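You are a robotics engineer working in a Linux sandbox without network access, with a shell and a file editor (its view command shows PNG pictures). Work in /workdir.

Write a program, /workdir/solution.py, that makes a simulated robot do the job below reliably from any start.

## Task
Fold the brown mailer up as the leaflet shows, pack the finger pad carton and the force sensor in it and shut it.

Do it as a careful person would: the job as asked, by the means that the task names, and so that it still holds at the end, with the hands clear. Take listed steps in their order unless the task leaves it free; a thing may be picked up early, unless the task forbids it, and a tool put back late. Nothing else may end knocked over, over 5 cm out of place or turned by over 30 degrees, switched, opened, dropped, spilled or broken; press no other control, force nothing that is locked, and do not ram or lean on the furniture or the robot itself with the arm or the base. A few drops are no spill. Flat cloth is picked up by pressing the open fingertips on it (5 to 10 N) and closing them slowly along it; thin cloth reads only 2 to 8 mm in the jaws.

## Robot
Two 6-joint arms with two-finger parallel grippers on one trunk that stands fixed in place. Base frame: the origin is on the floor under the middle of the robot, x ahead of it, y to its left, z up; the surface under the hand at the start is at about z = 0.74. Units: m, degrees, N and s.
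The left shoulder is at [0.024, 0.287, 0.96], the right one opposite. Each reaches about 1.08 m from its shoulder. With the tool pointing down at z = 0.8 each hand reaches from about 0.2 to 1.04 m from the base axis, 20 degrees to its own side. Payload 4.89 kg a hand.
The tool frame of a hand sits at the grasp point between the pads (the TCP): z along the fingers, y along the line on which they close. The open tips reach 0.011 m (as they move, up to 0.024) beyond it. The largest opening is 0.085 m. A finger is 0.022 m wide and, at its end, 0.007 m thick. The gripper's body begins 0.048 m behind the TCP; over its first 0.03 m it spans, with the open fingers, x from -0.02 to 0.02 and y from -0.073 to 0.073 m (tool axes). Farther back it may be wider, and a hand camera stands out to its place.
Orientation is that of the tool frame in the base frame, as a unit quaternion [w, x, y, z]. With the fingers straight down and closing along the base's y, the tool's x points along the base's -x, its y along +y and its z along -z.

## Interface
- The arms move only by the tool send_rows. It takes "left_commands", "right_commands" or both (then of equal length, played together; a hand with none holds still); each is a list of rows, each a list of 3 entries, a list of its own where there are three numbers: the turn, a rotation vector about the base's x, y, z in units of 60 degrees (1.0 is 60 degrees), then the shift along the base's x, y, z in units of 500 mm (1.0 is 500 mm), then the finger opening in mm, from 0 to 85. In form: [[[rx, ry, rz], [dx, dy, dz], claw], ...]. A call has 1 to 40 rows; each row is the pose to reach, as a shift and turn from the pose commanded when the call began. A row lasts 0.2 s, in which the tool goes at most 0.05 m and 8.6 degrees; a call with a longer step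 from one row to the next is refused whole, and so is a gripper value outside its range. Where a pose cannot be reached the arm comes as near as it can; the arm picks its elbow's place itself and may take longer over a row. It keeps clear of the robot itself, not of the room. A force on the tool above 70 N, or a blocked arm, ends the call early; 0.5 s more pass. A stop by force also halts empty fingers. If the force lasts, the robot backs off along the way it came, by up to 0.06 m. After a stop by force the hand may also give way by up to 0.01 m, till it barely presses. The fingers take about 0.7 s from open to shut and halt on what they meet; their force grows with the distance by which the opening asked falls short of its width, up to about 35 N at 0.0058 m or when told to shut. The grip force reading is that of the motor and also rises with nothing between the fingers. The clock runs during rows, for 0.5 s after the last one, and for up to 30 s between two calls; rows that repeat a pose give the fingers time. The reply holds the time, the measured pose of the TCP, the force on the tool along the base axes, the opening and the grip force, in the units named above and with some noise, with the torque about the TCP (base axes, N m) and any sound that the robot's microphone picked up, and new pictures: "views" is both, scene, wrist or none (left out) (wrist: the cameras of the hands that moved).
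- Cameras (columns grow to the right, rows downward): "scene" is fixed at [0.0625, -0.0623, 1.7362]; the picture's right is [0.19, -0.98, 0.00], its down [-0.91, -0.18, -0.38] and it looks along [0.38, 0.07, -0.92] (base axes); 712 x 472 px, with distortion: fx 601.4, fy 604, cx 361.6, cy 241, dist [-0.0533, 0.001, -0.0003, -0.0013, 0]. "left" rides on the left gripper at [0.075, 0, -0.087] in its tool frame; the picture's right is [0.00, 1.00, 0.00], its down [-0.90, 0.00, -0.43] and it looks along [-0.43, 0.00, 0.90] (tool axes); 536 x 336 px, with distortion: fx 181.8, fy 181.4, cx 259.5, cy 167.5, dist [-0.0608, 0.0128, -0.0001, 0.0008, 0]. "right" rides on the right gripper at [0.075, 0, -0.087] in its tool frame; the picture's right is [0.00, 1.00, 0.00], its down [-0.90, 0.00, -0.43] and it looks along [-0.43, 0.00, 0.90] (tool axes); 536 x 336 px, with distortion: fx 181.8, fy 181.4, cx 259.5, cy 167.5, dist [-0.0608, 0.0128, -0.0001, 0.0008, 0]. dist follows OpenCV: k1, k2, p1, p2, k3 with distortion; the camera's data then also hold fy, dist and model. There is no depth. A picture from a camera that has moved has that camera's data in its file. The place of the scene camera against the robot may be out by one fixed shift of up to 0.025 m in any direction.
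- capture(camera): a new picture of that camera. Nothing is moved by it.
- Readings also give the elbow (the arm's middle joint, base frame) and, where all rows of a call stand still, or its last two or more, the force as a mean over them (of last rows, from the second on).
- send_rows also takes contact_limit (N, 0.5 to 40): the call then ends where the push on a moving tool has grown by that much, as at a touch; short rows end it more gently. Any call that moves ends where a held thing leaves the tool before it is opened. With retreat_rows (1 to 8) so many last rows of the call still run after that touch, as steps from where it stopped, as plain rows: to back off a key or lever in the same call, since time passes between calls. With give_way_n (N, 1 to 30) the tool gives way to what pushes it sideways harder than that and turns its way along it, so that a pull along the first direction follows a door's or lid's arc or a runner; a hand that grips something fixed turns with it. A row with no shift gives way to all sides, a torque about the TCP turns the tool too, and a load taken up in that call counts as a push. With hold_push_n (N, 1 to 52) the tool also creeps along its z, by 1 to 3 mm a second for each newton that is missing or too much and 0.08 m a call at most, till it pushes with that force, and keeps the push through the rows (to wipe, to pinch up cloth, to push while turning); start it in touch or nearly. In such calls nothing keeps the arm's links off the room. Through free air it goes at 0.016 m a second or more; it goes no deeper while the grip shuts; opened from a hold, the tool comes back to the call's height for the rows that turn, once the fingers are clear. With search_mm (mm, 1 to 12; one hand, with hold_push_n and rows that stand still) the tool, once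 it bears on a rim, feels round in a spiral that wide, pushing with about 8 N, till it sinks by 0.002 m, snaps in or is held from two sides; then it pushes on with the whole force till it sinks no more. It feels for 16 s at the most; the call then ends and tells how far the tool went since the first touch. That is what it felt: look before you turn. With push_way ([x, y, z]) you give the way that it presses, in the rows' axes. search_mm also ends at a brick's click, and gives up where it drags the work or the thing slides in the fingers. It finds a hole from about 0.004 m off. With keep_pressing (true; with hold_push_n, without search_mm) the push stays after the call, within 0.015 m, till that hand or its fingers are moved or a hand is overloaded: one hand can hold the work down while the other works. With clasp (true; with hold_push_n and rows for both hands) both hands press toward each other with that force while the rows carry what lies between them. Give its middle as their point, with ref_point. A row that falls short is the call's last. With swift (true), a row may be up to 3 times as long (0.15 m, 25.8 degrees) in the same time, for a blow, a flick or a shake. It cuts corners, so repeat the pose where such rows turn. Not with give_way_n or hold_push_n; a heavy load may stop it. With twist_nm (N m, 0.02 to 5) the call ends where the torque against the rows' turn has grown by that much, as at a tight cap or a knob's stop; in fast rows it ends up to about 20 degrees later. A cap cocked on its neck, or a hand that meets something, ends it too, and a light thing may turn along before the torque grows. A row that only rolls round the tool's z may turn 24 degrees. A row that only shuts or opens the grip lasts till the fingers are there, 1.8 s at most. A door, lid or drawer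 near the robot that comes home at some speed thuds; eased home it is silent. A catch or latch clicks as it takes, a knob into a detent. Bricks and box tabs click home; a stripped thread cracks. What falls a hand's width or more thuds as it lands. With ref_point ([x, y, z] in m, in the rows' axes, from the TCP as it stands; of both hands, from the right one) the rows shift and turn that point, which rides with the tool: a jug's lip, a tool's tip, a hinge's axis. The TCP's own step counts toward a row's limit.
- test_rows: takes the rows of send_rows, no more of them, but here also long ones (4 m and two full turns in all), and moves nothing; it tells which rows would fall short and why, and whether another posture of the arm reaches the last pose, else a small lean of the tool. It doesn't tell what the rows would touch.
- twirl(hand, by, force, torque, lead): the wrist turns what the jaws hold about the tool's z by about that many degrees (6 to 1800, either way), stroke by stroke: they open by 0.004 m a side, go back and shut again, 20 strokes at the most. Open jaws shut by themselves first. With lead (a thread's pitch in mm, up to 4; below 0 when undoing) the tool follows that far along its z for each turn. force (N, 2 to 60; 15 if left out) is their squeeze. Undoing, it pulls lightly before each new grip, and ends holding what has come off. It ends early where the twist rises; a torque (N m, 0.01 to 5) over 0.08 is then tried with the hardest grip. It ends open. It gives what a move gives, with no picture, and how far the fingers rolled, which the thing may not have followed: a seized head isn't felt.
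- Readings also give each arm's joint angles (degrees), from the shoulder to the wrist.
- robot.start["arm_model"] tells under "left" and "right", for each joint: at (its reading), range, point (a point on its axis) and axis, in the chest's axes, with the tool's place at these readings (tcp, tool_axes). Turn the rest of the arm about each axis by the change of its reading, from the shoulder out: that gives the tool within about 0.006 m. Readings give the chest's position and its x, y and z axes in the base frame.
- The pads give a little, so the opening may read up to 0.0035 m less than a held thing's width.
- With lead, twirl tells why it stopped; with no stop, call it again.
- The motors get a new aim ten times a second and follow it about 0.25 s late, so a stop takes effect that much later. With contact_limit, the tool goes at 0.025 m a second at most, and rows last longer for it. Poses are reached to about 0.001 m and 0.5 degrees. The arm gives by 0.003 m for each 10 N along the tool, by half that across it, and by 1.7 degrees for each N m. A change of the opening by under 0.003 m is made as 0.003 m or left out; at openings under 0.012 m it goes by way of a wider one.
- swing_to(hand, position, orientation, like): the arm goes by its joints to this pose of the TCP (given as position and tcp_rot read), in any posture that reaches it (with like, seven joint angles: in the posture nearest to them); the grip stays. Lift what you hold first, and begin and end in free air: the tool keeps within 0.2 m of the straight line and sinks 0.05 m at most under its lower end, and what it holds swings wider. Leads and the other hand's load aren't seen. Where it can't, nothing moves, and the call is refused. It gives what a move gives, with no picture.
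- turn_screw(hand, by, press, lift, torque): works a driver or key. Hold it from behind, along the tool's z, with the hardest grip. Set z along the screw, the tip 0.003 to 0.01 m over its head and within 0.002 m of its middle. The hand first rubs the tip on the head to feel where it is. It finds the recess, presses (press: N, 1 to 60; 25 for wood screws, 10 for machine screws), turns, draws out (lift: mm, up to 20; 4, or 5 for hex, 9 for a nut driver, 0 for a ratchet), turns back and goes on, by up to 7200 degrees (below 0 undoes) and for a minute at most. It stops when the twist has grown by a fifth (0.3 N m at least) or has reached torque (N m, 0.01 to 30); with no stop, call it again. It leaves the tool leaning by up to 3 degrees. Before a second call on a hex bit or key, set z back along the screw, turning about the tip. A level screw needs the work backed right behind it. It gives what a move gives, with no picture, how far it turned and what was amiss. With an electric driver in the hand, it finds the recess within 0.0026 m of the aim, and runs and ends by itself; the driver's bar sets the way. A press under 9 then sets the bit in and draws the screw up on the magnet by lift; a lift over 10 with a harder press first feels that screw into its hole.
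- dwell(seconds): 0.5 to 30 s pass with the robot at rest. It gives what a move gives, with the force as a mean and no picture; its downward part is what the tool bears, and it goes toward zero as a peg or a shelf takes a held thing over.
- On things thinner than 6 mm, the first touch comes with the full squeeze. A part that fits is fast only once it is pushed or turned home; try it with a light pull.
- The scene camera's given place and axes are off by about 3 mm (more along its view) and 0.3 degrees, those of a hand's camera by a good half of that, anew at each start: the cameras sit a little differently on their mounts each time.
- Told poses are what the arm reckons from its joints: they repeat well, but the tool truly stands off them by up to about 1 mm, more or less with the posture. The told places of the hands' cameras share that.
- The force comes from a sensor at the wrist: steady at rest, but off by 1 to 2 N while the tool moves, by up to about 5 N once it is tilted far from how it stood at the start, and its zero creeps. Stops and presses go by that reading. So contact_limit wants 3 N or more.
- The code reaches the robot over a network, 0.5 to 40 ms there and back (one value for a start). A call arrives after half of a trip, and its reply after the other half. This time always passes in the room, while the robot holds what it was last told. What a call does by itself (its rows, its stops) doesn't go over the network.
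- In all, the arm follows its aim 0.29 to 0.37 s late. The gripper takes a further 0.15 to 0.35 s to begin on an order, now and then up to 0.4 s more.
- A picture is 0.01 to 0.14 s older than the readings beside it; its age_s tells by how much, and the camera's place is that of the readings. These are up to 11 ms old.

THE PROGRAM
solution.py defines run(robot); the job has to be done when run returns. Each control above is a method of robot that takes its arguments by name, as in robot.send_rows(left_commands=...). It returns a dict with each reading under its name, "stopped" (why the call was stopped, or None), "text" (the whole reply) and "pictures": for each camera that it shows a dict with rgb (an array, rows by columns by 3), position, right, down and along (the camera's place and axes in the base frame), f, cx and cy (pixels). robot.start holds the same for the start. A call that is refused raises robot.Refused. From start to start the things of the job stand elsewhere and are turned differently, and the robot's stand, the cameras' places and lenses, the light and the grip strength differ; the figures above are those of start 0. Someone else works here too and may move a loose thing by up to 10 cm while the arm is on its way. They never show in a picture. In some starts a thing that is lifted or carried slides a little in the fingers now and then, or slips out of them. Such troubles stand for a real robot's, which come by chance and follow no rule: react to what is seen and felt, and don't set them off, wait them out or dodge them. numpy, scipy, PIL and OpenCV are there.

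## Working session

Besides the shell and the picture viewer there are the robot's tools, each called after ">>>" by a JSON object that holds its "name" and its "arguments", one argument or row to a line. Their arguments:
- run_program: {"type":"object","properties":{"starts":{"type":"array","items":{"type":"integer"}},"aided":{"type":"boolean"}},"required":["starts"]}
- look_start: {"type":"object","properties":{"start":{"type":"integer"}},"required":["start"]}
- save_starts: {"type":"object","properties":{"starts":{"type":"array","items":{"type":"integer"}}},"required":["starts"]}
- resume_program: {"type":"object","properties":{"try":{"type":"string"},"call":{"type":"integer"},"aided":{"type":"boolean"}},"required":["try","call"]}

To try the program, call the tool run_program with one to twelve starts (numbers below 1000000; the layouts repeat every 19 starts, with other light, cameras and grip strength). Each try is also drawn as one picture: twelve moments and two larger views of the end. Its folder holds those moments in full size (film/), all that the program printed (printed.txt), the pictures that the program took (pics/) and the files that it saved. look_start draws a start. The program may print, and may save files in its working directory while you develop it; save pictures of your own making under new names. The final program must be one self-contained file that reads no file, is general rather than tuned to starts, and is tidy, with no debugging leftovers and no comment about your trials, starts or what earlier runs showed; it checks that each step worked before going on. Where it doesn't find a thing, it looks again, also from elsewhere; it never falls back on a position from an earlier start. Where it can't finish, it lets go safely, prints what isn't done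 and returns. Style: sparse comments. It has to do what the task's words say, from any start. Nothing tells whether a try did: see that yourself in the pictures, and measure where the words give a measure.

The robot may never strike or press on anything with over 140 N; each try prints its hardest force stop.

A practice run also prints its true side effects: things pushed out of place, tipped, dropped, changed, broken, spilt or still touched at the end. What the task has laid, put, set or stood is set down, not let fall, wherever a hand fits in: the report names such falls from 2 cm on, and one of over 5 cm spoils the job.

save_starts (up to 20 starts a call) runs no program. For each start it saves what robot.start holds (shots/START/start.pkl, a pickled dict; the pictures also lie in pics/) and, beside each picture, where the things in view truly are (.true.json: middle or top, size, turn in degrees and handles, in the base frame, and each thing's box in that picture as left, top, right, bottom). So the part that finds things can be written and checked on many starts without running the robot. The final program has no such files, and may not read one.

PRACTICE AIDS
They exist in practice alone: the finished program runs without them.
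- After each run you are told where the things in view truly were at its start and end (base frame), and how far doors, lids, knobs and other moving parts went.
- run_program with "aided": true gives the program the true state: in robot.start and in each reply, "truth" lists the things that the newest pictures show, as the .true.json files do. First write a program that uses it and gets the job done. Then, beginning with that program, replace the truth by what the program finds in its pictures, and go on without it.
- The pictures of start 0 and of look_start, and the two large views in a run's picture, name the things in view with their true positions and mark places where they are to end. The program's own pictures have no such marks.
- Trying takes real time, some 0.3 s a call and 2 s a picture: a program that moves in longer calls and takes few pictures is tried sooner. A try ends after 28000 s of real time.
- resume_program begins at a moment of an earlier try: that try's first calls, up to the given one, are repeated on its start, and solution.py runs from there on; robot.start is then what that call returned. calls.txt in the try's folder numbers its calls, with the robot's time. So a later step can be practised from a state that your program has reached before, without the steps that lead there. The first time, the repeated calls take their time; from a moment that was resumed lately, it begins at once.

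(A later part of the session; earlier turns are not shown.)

View /workdir/runs/060_start102/film.png

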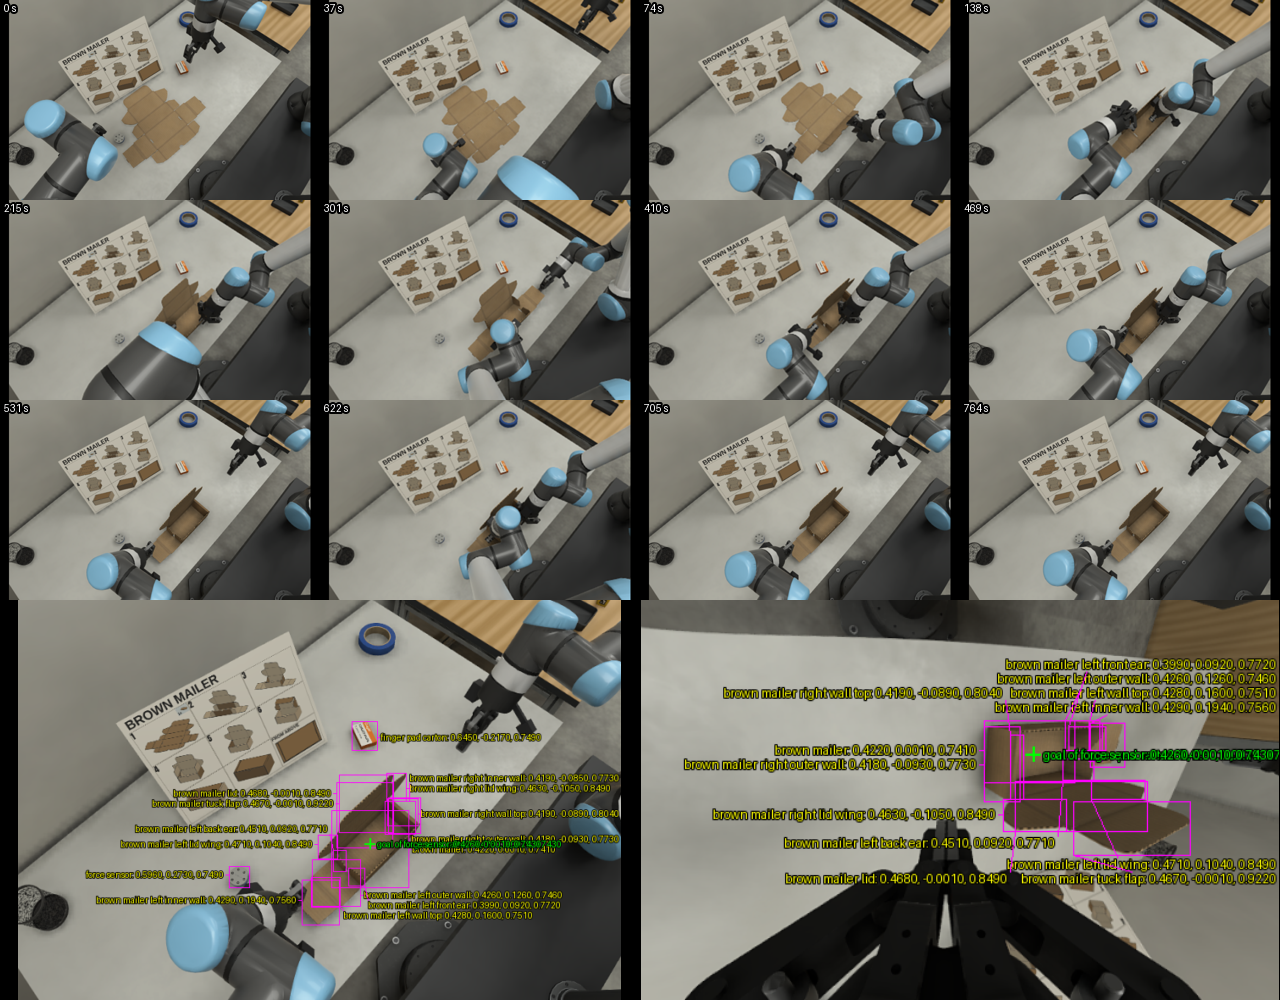

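```bash
cd /workdir && ls && wc -l src/*.py && cat src/g_fold.py
```

```text
__pycache__
dev
final_a.py
pics
runs
shots
solution.py
src
src_044
src_051
src_057
src_059
start0
v
   58 src/a_head.py
   78 src/b_model.py
  182 src/c_see.py
   85 src/d_items.py
  173 src/e_arms.py
  330 src/f_job.py
  510 src/g_fold.py
   22 src/h_run.py
 1438 total
class Job(Handler):
    """The folds in the leaflet's order. Card springs back, so most creases are overfolded and held a while."""

    def behind(self, R, pivot, flat, inward, r, angle):
        """Shut fingertips on the outside of a flap, r from its crease; flat and inward hold at angle 0."""
        normal = inward * cos(angle) - flat * sin(angle)
        point = pivot + r * (flat * cos(angle) + inward * sin(angle))
        return self.at(R, point - normal * (HALF_CARD + tip_reach(R, normal)))

    def expect(self, crease, low, high=180):
        if not low <= self.angle(crease) <= high:
            raise Stuck(f'the {crease} stands at {self.angle(crease):.0f} degrees')

    def press_at(self, hand, R, x, y, z, force, opening=0):
        """Comes down on a spot and keeps pressing on it."""
        self.arms.go(hand, self.at(R, vec(x, y, z + 25), opening))
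        self.arms.go(hand, self.at(R, vec(x, y, z + 3 + tip_reach(R, Z)), opening), **GENTLE)
        self.arms.press(hand, force, 2.6, keep_pressing=True)
        if abs(self.local(self.arms.tip(hand))[2] - z) > 9:
            raise Stuck('the fingers did not bear on the card')

    # The front wall, which then serves as a handle

    def wall_aim(self, hand, angle, opening=0, r=36, rise=0, swing=22, x=28):
        g = SIDE[hand]
        R = turn(X, 90 - angle) @ turn(Y, g * swing) @ tool(camera=(g, 0))
        aim = self.at(R, vec(g * x, -WALL_Y - r * cos(angle), HALF_CARD + r * sin(angle) + rise))
        return aim._replace(opening=opening)

    def grip_card(self, hand, most=6):
        if not self.arms.grip(hand, 0, 1, most):
            raise Stuck(f'the {hand} hand missed the card')

    def grip_front(self, hand, **where):
        angle = self.angle('front wall')
        self.arms.go(hand, *(self.wall_aim(hand, angle, 35, r, **where) for r in (120, 75)))
        self.arms.go(hand, self.wall_aim(hand, angle, 35, **where), **GENTLE)
        self.grip_card(hand)

    def hold_front(self, hand):
        self.grip_front(hand)
        self.arms.go(hand, self.wall_aim(hand, 88), STILL)

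    def free_front(self, hand, angle, **where):
        self.arms.go(hand, self.wall_aim(hand, angle, **where), STILL, Aim(opening=35), STILL,
                     self.wall_aim(hand, angle, 35, 120, **where), step=25)
        self.shape['front wall'] = angle

    def bring_back(self):
        """Slides the mailer to its place by the front wall if it has strayed."""
        if self.angle('front wall') < 35 or self.angle('lid') > 10:
            return
        slack = vec(15, 30, 6) * (3 if self.angle('tuck') > 20 else 1)
        for _ in range(4):
            if self.is_near_goal(*slack):
                return
            hand = 'left' if self.stray()[2] < -25 else 'right'
            self.rest()
            self.grip_front(hand)
            self.drag(hand, self.drag_path()[::4])
            self.free_front(hand, self.angle('front wall'))
            self.rest()
            self.look()

    def fork_front(self):
        """The left hand lifts the blank so that the right one can get a finger under the front wall."""
        arms = self.arms
        self.lay_out()
        held = arms.aim['left'].point

        def fork(angle, opening):
            return self.wall_aim('right', angle, opening, 43, swing=0)

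        def shifted_fork(*shift):
            aim = fork(45, 60)
            return aim._replace(point=aim.point + turn(Z, self.shape['yaw']) @ shift)

        arms.go('right', shifted_fork(100, -30, 170), shifted_fork(60, -50, 110))
        arms.go('left', Aim(held + 80 * Z), step=15)
        arms.go('right', shifted_fork(0, -50, 10))
        arms.go('right', shifted_fork(0, 0, 5), **GENTLE)
        arms.gripped.clear()
        arms.go('left', Aim(held + 15 * Z), step=15)
        arms.go('right', *(fork(45, opening) for opening in (45, 30, 15)))
        self.grip_card('right', 14)
        arms.go('left', Aim(held), STILL, Aim(opening=OPEN), STILL, step=15)
        arms.lift('left', 100)
        self.rest('left')
        arms.go('right', *(fork(a, 0) for a in (*range(50, 116, 5), *range(110, 59, -10))), STILL, Aim(opening=35),
                STILL, self.wall_aim('right', 60, 35, 100, swing=0))
        self.loose['front wall'] = 5
        self.look(folded={'front wall': range(0, 100, 5)})

    def fold_front(self):
        if self.angle('front wall') < 35:
            self.fork_front()
            self.expect('front wall', 35)
        self.grip_front('right', swing=0)
        start = self.angle('front wall')
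        self.arms.go('right', *(self.wall_aim('right', a, swing=0) for a in np.linspace(start, 140, 18)))
        self.arms.wait(6)
        self.arms.go('right', *(self.wall_aim('right', a, swing=0) for a in np.linspace(135, 88, 7)))
        self.free_front('right', 82, swing=0)
        self.rest('right')
        self.look(folded={'front wall': range(0, 100, 5)})
        self.expect('front wall', 72)

    # The back wall, raised by the lid with the left fingers as a bar

    def bar_aim(self, angle, x=-55, slack=0):
        R = tool(np.interp(angle, [85, 130], [62, 30]), (-1, 0), (1, 0))
        normal = vec(0, -sin(angle), cos(angle))
        return self.behind(R, vec(x, WALL_Y, HALF_CARD) - normal * (slack + 30 * max(-R[:, 2] @ normal, 0)),
                           Y, Z, np.interp(angle, [30, 90], [189, 180]), angle)

    def sweep_bar(self, start, peak, seconds, end):
        self.arms.go('left', *(self.bar_aim(a) for a in np.arange(start, peak, 4)), self.bar_aim(peak))
        self.arms.wait(seconds)
        self.arms.go('left', *(self.bar_aim(a) for a in np.arange(peak, end, -7)), self.bar_aim(end))

    def raise_back(self):
        """The right hand tips the blank up to let the bar under the tuck flap, then holds the base down."""
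        arms, bar, rest = self.arms, tool(62, (-1, 0), (1, 0)), self.angle('front wall')

        def tipped(by):
            return self.wall_aim('right', rest - by, rise=.7 * by, swing=0)

        arms.go('left', self.at(bar, vec(-200, 200, 120)))
        self.grip_front('right', swing=0)
        arms.go('right', *map(tipped, range(5, 36, 5)))
        arms.go('left', self.at(bar, vec(-110, 237, 30)))
        arms.go('left', self.at(bar, vec(-90, 237, 15)), self.at(bar, vec(-55, 237, 15)), **GENTLE)
        arms.go('right', *map(tipped, range(30, 4, -5)), STILL, Aim(opening=30), STILL,
                self.wall_aim('right', rest - 5, 30, 90, swing=0))
        arms.go('right', self.at(tool(12, (.5, -1)), vec(35, 0, 110)))
        self.press_at('right', tool(12, (.5, -1)), 35, 0, 3, 20)
        self.sweep_bar(14, 94, 4, 45)
        arms.lift('right', 130)
        self.rest('right')
        self.shape['back wall'] = 48
        self.look('right', 'scene')

    def fold_back(self):
        self.loose.update({'back wall': 5, 'lid': 2, 'tuck': 2})
        if self.angle('back wall') < 30:
            self.raise_back()
        else:
            self.arms.go('left', *(self.bar_aim(self.angle('back wall') - 10, x, 10) for x in (-200, -55)))
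        R = tool(20, (1, 0), (1, 0))
        self.arms.go('right', self.at(R, vec(190, 0, 120), 56))
        self.press_at('right', R, 162, 0, 3, 35, 56)
        self.sweep_bar(self.angle('back wall'), 147, 6, 70)
        self.arms.go('left', self.bar_aim(70, -170, 6), self.at(tool(45, (-1, 0), (1, 0)), vec(-220, 40, 200)))
        self.arms.lift('right', 130)
        self.rest()
        self.look(folded={'back wall': range(0, 100, 4)})
        self.expect('back wall', 70)

    # The ears

    def fold_ear(self, hand, end):
        g, e = SIDE[hand], -1 if end == 'front' else 1
        skew, lean, offset = (.22, 48, .7) if end == 'front' else (-.1, 58, 3)
        bar = tool(lean, (g, skew), (-g, -skew))

        def push(angle):
            # Nothing holds the back wall: only a low push far out on its ear leaves it standing.
            ease = np.interp(angle, [60, 100], [5.5, 0]) * (end == 'back')
            return self.behind(bar, vec(g * 89.7, e * (WALL_Y + offset), 22 - ease), g * X, -e * Y, 30 + ease, angle)

        self.arms.go(hand, *(self.at(bar, vec(g * x, e * y, z))
                             for x, y, z in ((170, 0, 100), (156, 40, 30), (150, 72, 26))), push(-30))
        self.arms.go(hand, *map(push, (*range(-15, 65, 4), *range(65, 162, 8))), **GENTLE)
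        self.arms.wait(5)
        self.arms.go(hand, *map(push, range(150, 69, -16)), self.at(bar, vec(g * 150, e * 15, 35)))
        self.shape[f'{hand} {end} ear'] = 85

    def fold_ears(self, hand):
        self.hold_front(OTHER[hand])
        self.shape['front wall'] = 88
        ends = ['front', 'back']
        for _ in range(3):
            for end in ends:
                self.fold_ear(hand, end)
            self.arms.lift(hand, 110)
            views = self.look(hand, 'scene')
            ends = [end for end in ('front', 'back') if not self.is_folded(views, f'{hand} {end} ear')]
            if not ends:
                break
        self.free_front(OTHER[hand], 84)
        self.rest()
        self.look()
        if ends:
            raise Stuck(f'the {hand} {ends[0]} ear still stands out')

    def is_folded(self, views, ear):
        return scan(views, self.shape, ear, (85, 20, 0))[ear] == 85

    # The side walls, rolled over the ears

    def side_axes(self, hand, lean):
        """The wrist also leans forward a little, clear of the lid."""
        return turn(X, np.interp(lean, [35, 48], [8, 0])) @ tool(lean, (SIDE[hand], 0))

    def side_aim(self, hand, x, z, lean=0, opening=0):
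        return self.at(self.side_axes(hand, lean), vec(SIDE[hand] * x, 0, z), opening)

    def astride(self, hand, inner, outer, z):
        return self.side_aim(hand, (inner + outer) / 2, z, 0, outer - inner)

    def roll_over(self, hand):
        """The holder lifts the mailer to let the other hand under the side flap, which that hand then rolls in."""
        arms, g, holder = self.arms, SIDE[hand], OTHER[hand]
        rest, tips = self.angle('front wall'), partial(self.side_aim, hand)

        def raising(angle):
            return self.behind(self.side_axes(hand, np.interp(angle, [50, 90], [48, 35])),
                               vec(g * WALL_X, 0, HALF_CARD), g * X, Z, np.interp(angle, [14, 60], [115, 105]), angle)

        def rolling(angle):
            return self.behind(self.side_axes(hand, np.interp(angle, [0, 80], [35, 0])),
                               vec(g * (WALL_X - angle / 40), 0, LID_Z), Z, -g * X, 42, angle)

        arms.go(hand, tips(260, 70, 54), tips(254, 36, 54))
        arms.go(hand, tips(250, 11, 54), **GENTLE)
        self.grip_front(holder)
        arms.go(holder, self.wall_aim(holder, rest, rise=50), step=15)
        arms.go(hand, tips(211, 11, 54), **GENTLE)
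        arms.go(holder, self.wall_aim(holder, rest, rise=10), self.wall_aim(holder, 88), step=15)
        arms.go(hand, tips(205, 20, 52), tips(200, 32, 50), tips(194, 44, 48), tips(186, 57, 48),
                *map(raising, range(38, 91, 6)), **GENTLE)
        arms.go(hand, *map(rolling, range(0, 89, 8)), **GENTLE)
        self.shape.update({f'{hand} {crease}': 90 for crease in ('outer wall', 'wall top', 'inner wall')})
        arms.go(hand, *(self.astride(hand, 49, 49 + opening, 69) for opening in (15, 30, 45, 60)))
        arms.go(hand, *(self.astride(hand, *pads) for pads in ((49, 109, 60), (50, 107, 50), (53, 106, 40))), step=5)

    def roll_again(self, hand):
        """Gathers a wall that has sprung open: one finger stands it up, then the other folds the inner wall down."""
        def gather(angle, lean, opening=70, back=0):
            x = WALL_X + 42 * cos(angle) + 2 - opening / 2 * cos(lean) + back * sin(lean)
            return self.side_aim(hand, x, 42 * sin(angle) + opening / 2 * sin(lean) + back * cos(lean), lean, opening)

        start = max(self.angle(f'{hand} outer wall') - 10, 25)
        self.hold_front(OTHER[hand])
        self.arms.go(hand, gather(start, 45, back=80))
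        self.arms.go(hand, *(gather(angle, 40) for angle in np.linspace(start, 90, 8)), gather(90, 25, 60),
                     gather(90, 12, 52), gather(90, 0, 48), self.astride(hand, 53, 97, 38), **GENTLE)

    def press_top(self, hand):
        """Bears on the inner edge of a wall top; the arm's give sets the force."""
        g = SIDE[hand]
        R = tool(9, (-.4 * g, -1), (g, 0))
        self.arms.go(hand, self.at(R, vec(g * 100, -20, 110)), self.at(R, vec(g * 88, -8, 76)))
        self.arms.go(hand, self.at(R, vec(g * 88, -8, 57)), STILL, STILL, STILL, step=3)
        self.arms.go(hand, self.at(R, vec(g * 88, -8, 76)), self.at(R, vec(g * 130, -20, 130)))

    def latch(self, hand):
        """Pinches the double wall and rubs it down till its tab clicks into the base; tells whether it did."""
        arms, clicks, astride = self.arms, self.arms.clicks, partial(self.astride, hand)
        arms.go(hand, astride(58, 102, 32), astride(64, 100, 26), step=5)
        for inner, outer in ((72, 97), (78, 96)):
            arms.go(hand, astride(inner, outer, 26), STILL, STILL)
        for squeeze in (7, 4, 0):
            for opening in (13, squeeze):
                arms.go(hand, self.side_aim(hand, 90, 26, 0, opening), STILL, STILL)
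            arms.touch(hand, self.side_aim(hand, 90, 7, 0, squeeze), force=38)
            arms.go(hand, Aim(opening=20), STILL, STILL, astride(78, 98, 26))
            if arms.clicks > clicks:
                break
        arms.go(hand, astride(75, 105, 30), STILL, astride(75, 105, 88))
        if arms.clicks == clicks or self.angle('back wall') > 83:
            self.press_top(hand)
        return arms.clicks > clicks

    def roll_side(self, hand):
        wall = f'{hand} outer wall'
        stood = self.angle(wall) > 85
        self.loose[wall] = 5
        if self.angle(f'{hand} inner wall'):
            self.roll_again(hand)
        else:
            self.roll_over(hand)
        clicked = self.latch(hand)
        self.free_front(OTHER[hand], 88)
        self.rest()
        self.look(folded={wall: range(0, 91, 5)})
        self.expect(wall, 85)
        if not clicked and not stood:
            raise Stuck(f'the tab of the {hand} wall did not click home')
        del self.loose[wall]

    def stand_back(self):
        """Pushes the back wall upright till its ear slips under the right wall top, which then holds it."""
        bar = tool(62, (1, .35), (-1, -.35))

        def push(angle, x=75):
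            return self.behind(bar, vec(x, WALL_Y, HALF_CARD), Y, Z, 46, angle)

        start, front = min(self.angle('back wall'), 70) - 10, self.angle('front wall')
        way = [self.at(bar, vec(200, 60, 100)), self.at(bar, vec(170, 90, 45)), push(start, 120), push(start)]
        self.grip_front('left', x=-50)
        self.arms.go('right', *way)
        for _ in range(3):
            caught = self.arms.touch('right', *map(push, np.linspace(start + 5, 108, 13)), force=32)
            self.arms.go('right', push(start))
            if not caught:
                break
            self.arms.go('left', self.wall_aim('left', front, x=-50), STILL, step=5)
        self.arms.go('right', *way[::-1])
        self.free_front('left', 88, x=-50)
        self.rest()
        self.look(folded={'back wall': range(50, 96, 3)})
        self.expect('back wall', 83)
        self.press_top('right')
        self.rest('right')
        self.look()

    # Packing

    def put_in(self, name, hand, x):
        """The hand leans in the box to keep its knuckles off the side wall."""
        arms, g, width = self.arms, SIDE[hand], ITEMS[name].width
        level = tool(8, (0, -1))
        leant = turn(Y, -g * ITEMS[name].lean) @ level

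        def carry(R, x, y, z):
            return self.at(R, vec(g * x, y, z), width)._replace(opening=None)

        holding = self.pick(name, hand)
        if is_cramped(*self.items[name][:2]):
            return self.put_aside(name, hand, holding)
        out, back = self.place_of(name) * (g, 1)
        way = [carry(level, max(out, 235), back, 20), carry(level, 235, -10, 20)] if back > 10 else []
        arms.go(hand, holding(self.items[name][:2], 20), *way, carry(level, 215, -10, 20))
        self.look()
        arms.go(hand, carry(level, 185, -10, 90), carry(leant, x, 3, 92))
        arms.go(hand, carry(leant, x, 3, 28), **GENTLE)
        arms.touch(hand, carry(leant, x, 3, 5))
        point, axes, _ = arms.aim[hand]
        arms.go(hand, Aim(opening=width + 7), STILL, Aim(point - 100 * axes[:, 2]), step=25)
        self.items[name] = self.world(g * x * X)

    def slide(self, hand, start, end):
        """Moves a thing that the open hand cannot reach round, by a fingertip on its top."""
        R = tool(8, (0, -1))
        self.arms.go(hand, self.at(R, vec(start[0], -10, 130)), self.at(R, vec(*start, 80)))
        self.arms.touch(hand, self.at(R, vec(*start, ITEM_HEIGHT - 3)))
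        self.arms.press(hand, 6, 1)
        self.arms.go(hand, Aim(self.arms.aim[hand].point + turn(Z, self.shape['yaw']) @ (*(end - start), 0)), STILL,
                     step=4, hold_push_n=6, push_way=[0, 0, -1])
        self.arms.lift(hand, 130)

    def pack(self, name):
        hand = self.hand_for(name)
        spot = vec(SIDE[hand] * ITEMS[name].x, 3)
        moved = False
        for _ in range(6):
            views = self.views(hand)
            self.rest(hand)
            views += self.look()
            pose, clear = ITEMS[name].find(views, self.world(0 * X)[:2] - 100, (200, 200), 2 * HALF_CARD)
            if clear > 1.2:
                self.items[name] = pose
            elif moved or self.is_in_box(name):
                self.seek(name)
                self.rest()
            place = self.place_of(name)
            if (np.abs(place - spot) < 9).all():
                return
            moved = True
            if self.is_in_box(name):
                self.slide(hand, place, spot)
            elif self.is_by_box(name):
                self.slide(hand, place, vec(np.sign(place[0]) * 210, place[1]))
            else:
                self.put_in(name, hand, abs(spot[0]))
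        raise Stuck(f'the {name} does not lie in its place in the box')

    # The lid

    def fold_tuck(self):
        arms, side, R = self.arms, tool(76, (-1, 0), (1, 0)), tool(14, (1, -.6))

        def hold(x, z):
            return self.at(side, vec(-x, WALL_Y, z), 36)

        def push(angle):
            return self.behind(R, vec(-35, WALL_Y, LID_Z + LID_DEPTH), Z, -Y, 38, angle)

        arms.go('left', self.at(tool(45, (-1, 0), (1, 0)), vec(-200, WALL_Y, 150), 36), hold(160, 105))
        arms.go('left', hold(100, 87), hold(70, 78), contact_limit=10)
        self.grip_card('left')
        arms.go('right', self.at(R, vec(150, 40, 240)), self.at(R, vec(-35, 78, 240)), push(-25))
        arms.go('right', *map(push, np.linspace(-15, 100, 16)), **GENTLE)
        arms.go('right', *map(push, np.linspace(90, 35, 7)), self.at(R, vec(150, 40, 230)))
        arms.go('left', Aim(opening=36), STILL, hold(165, 105),
                self.at(tool(45, (-1, 0), (1, 0)), vec(-200, WALL_Y, 150), 36), step=25)
        self.rest()
        self.look(folded={'tuck': range(0, 100, 5)})
        self.expect('tuck', 30)

    def pin(self, hand):
        """Holds the box down by the top of a side wall."""
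        g = SIDE[hand]
        R = tool(12, (g, -.5), (g, 0))
        self.arms.go(hand, self.at(tool(20, (g, 0)), vec(g * 190, -10, 140)), self.at(R, vec(g * 150, -8, 120)))
        self.press_at(hand, R, g * 100, -8, LID_Z + HALF_CARD, 30)

    def unpin(self, hand):
        self.arms.lift(hand, 130)
        self.arms.go(hand, self.at(tool(20, (SIDE[hand], 0)), vec(SIDE[hand] * 200, 0, 150)))

    def fold_wing(self, hand):
        """One finger pushes the wing round while the other stays behind the lid."""
        g, wing = SIDE[hand], f'{hand} wing'
        R = tool(68, (g, 0), (-g, 0))

        def pads(x, front, rear, z=106):
            return self.at(R, vec(g * x, (front + rear) / 2, z), rear - front)

        def push(angle):
            r = np.interp(angle, [20, 70], [45, 36])
            x = 82 + r * cos(angle) + HALF_CARD * sin(angle) + 4 * min(1, angle / 90)
            front = WALL_Y - r * sin(angle) + HALF_CARD * cos(angle) + np.interp(angle, [83, 97], [7, 0])
            return pads(x, front, max(front, 49) if angle > 40 else front)

        self.pin(OTHER[hand])
        self.arms.go(hand, pads(175, 72, 72, 130), pads(127, 72, 72))
        self.arms.go(hand, *map(push, np.linspace(0, 159, 24)), **GENTLE)
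        self.arms.wait(5)
        self.arms.go(hand, *map(push, np.linspace(150, 85, 7)), pads(140, 8, 52, 125), pads(190, 8, 52, 150))
        self.unpin(OTHER[hand])
        self.rest()
        self.loose[wing] = 5
        self.look(folded={wing: range(0, 120, 5)})
        self.expect(wing, 80)

    def shut_lid(self):
        """The open fingers sit astride the crease of the tuck flap and steer it in behind the front wall."""
        arms, R, opening = self.arms, tool(5, (1, 0), (1, 0)), 46

        def astride(angle, *shift):
            bend = np.interp(angle, [0, 28, 42, 58, 68, 80], [100, 111, 121, 121, 116, 100])
            lid, tuck = np.tan(np.radians([angle, 180 - angle - bend]))
            room = opening - (angle > 20) * HALF_CARD * (1 / cos(angle) + 1 / abs(cos(angle + bend)))
            drop = room / (lid + tuck)
            point = vec(0, WALL_Y - LID_DEPTH * sin(angle) + drop * lid + HALF_CARD / cos(angle) - opening / 2,
                        LID_Z + LID_DEPTH * cos(angle) - drop)
            return self.at(R, point + (shift or 0), opening)

        def on_lid(angle, r):
            point = vec(0, WALL_Y - r * sin(angle) - opening / 2, LID_Z + r * cos(angle) + HALF_CARD)
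            return self.at(R, point, opening)

        def over_tuck(height):
            y = WALL_Y - LID_DEPTH * sin(start) - 36 * sin(min(start + self.angle('tuck'), 90)) + opening / 2
            return self.at(R, vec(0, y, LID_Z + LID_DEPTH * cos(start) + height), opening)

        start = np.clip(self.angle('lid'), 0, 66)
        self.pin('left')
        arms.go('right', self.at(tool(20, (1, 0)), vec(190, 15, 215), opening), self.at(R, vec(150, 35, 220), opening),
                over_tuck(62))
        arms.go('right', over_tuck(10), astride(start, 0, 6, 0), **GENTLE)
        arms.go('right', *(astride(a) for a in (*range(0, 33, 4), *range(34, 73, 2)) if a > start - 3), **GENTLE)
        arms.go('right', *(on_lid(*p) for p in ((74, 52), (76, 62), (78, 70), (82, 74), (87, 76))), **GENTLE)
        for force in (6, 12):
            arms.press('right', force, 2.4)
        arms.wait(5)
        arms.lift('right', 170)
        self.unpin('left')
        self.rest()
        self.shape.update({'tuck': 88, 'lid': 90})
        self.look(folded={'lid': range(0, 96, 3)})
        self.expect('lid', 82)

    # Keeping going

    def let_go(self):
        for hand in sorted(HANDS, key=lambda hand: (hand in self.arms.gripped, hand not in self.arms.moved_last)):
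            self.arms.withdraw(hand)
        self.rest()

    def recover(self, thorough):
        """Lets go and finds the mailer again; if thorough, also clears away an item that has got in the way."""
        self.let_go()
        for _ in self.vantages():
            with suppress(Stuck):
                self.look(folded={crease: range(0, 96, 5) for crease in self.loose})
                break
        else:
            raise Stuck('the mailer was not found again')
        if thorough and not self.angle('left inner wall'):
            for name in self.items:
                self.seek(name)
            self.clear_the_way()
        self.rest()

    def attempt(self, step, *arguments):
        """Does a step, and after trouble does it again."""
        for failures in range(TRIES):
            try:
                if failures:
                    self.recover(thorough=failures > 1)
                self.bring_back()
                return step(*arguments)
            except Stuck:
                if failures == TRIES - 1 or not self.shape:
                    raise
```

```bash
cd /workdir && ls runs/060_start102 runs/060_start102/film | head -50; cat runs/060_start102/printed.txt; sed -n 170,260p runs/060_start102/calls.txt | cut -c1-200
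```

```text
runs/060_start102:
calls.txt
film
film.png
pics
printed.txt
solution.py

runs/060_start102/film:
00_0s.png
01_37s.png
02_74s.png
03_138s.png
04_215s.png
05_301s.png
06_410s.png
07_469s.png
08_531s.png
09_622s.png
10_705s.png
11_764s.png
Gave up: the left outer wall stands at 9 degrees. Not done: roll the left side wall, pack the force sensor, pack the finger pad carton, fold the tuck flap, fold the left wing, fold the right wing, shut the lid.
170 366.0 s send_rows
171 367.0 s send_rows
172 369.1 s send_rows
173 372.1 s send_rows
174 375.8 s send_rows
175 375.8 s capture
176 375.9 s capture
177 375.9 s capture
178 379.9 s send_rows
179 382.5 s send_rows
180 383.7 s send_rows
181 387.5 s send_rows
182 387.5 s capture
183 387.6 s capture
184 387.6 s capture
185 389.4 s send_rows
186 391.0 s send_rows
187 394.4 s send_rows
188 396.6 s send_rows
189 398.0 s send_rows
190 399.4 s send_rows
191 401.5 s send_rows
192 402.9 s send_rows
193 409.8 s send_rows
194 413.9 s send_rows
195 415.3 s send_rows
196 417.1 s send_rows
197 418.5 s send_rows
198 419.7 s send_rows
199 420.9 s send_rows
200 422.1 s send_rows
201 423.7 s send_rows
202 425.1 s send_rows
203 426.9 s send_rows
204 428.1 s send_rows
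205 429.5 s send_rows
206 430.8 s send_rows
207 432.6 s send_rows
208 433.8 s send_rows
209 435.6 s send_rows
210 437.0 s send_rows
211 438.8 s send_rows
212 440.2 s send_rows
213 443.4 s send_rows
214 446.0 s send_rows
215 447.2 s send_rows
216 450.0 s send_rows
217 453.8 s send_rows
218 453.8 s capture
219 453.9 s capture
220 453.9 s capture
221 457.0 s send_rows
222 457.0 s capture
223 457.1 s capture
224 457.1 s capture
225 458.9 s send_rows
226 459.9 s send_rows
227 463.3 s send_rows
228 465.4 s send_rows
229 467.2 s send_rows
230 469.0 s send_rows
231 469.1 s capture
232 469.1 s capture
233 469.2 s capture
234 471.9 s send_rows
235 475.1 s send_rows
236 475.2 s capture
237 475.2 s capture
238 475.3 s capture
239 478.9 s send_rows
240 481.0 s send_rows
241 482.6 s send_rows
242 483.6 s send_rows
243 484.9 s send_rows
244 492.1 s send_rows
245 493.5 s send_rows
246 494.7 s send_rows
247 495.9 s send_rows
248 497.1 s send_rows
249 498.5 s send_rows
250 499.8 s send_rows
251 501.6 s send_rows
252 502.9 s send_rows
253 504.7 s send_rows
254 506.0 s send_rows
255 509.1 s send_rows
256 510.4 s send_rows
257 511.9 s send_rows
258 513.3 s send_rows
259 516.4 s send_rows
260 517.8 s send_rows
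```

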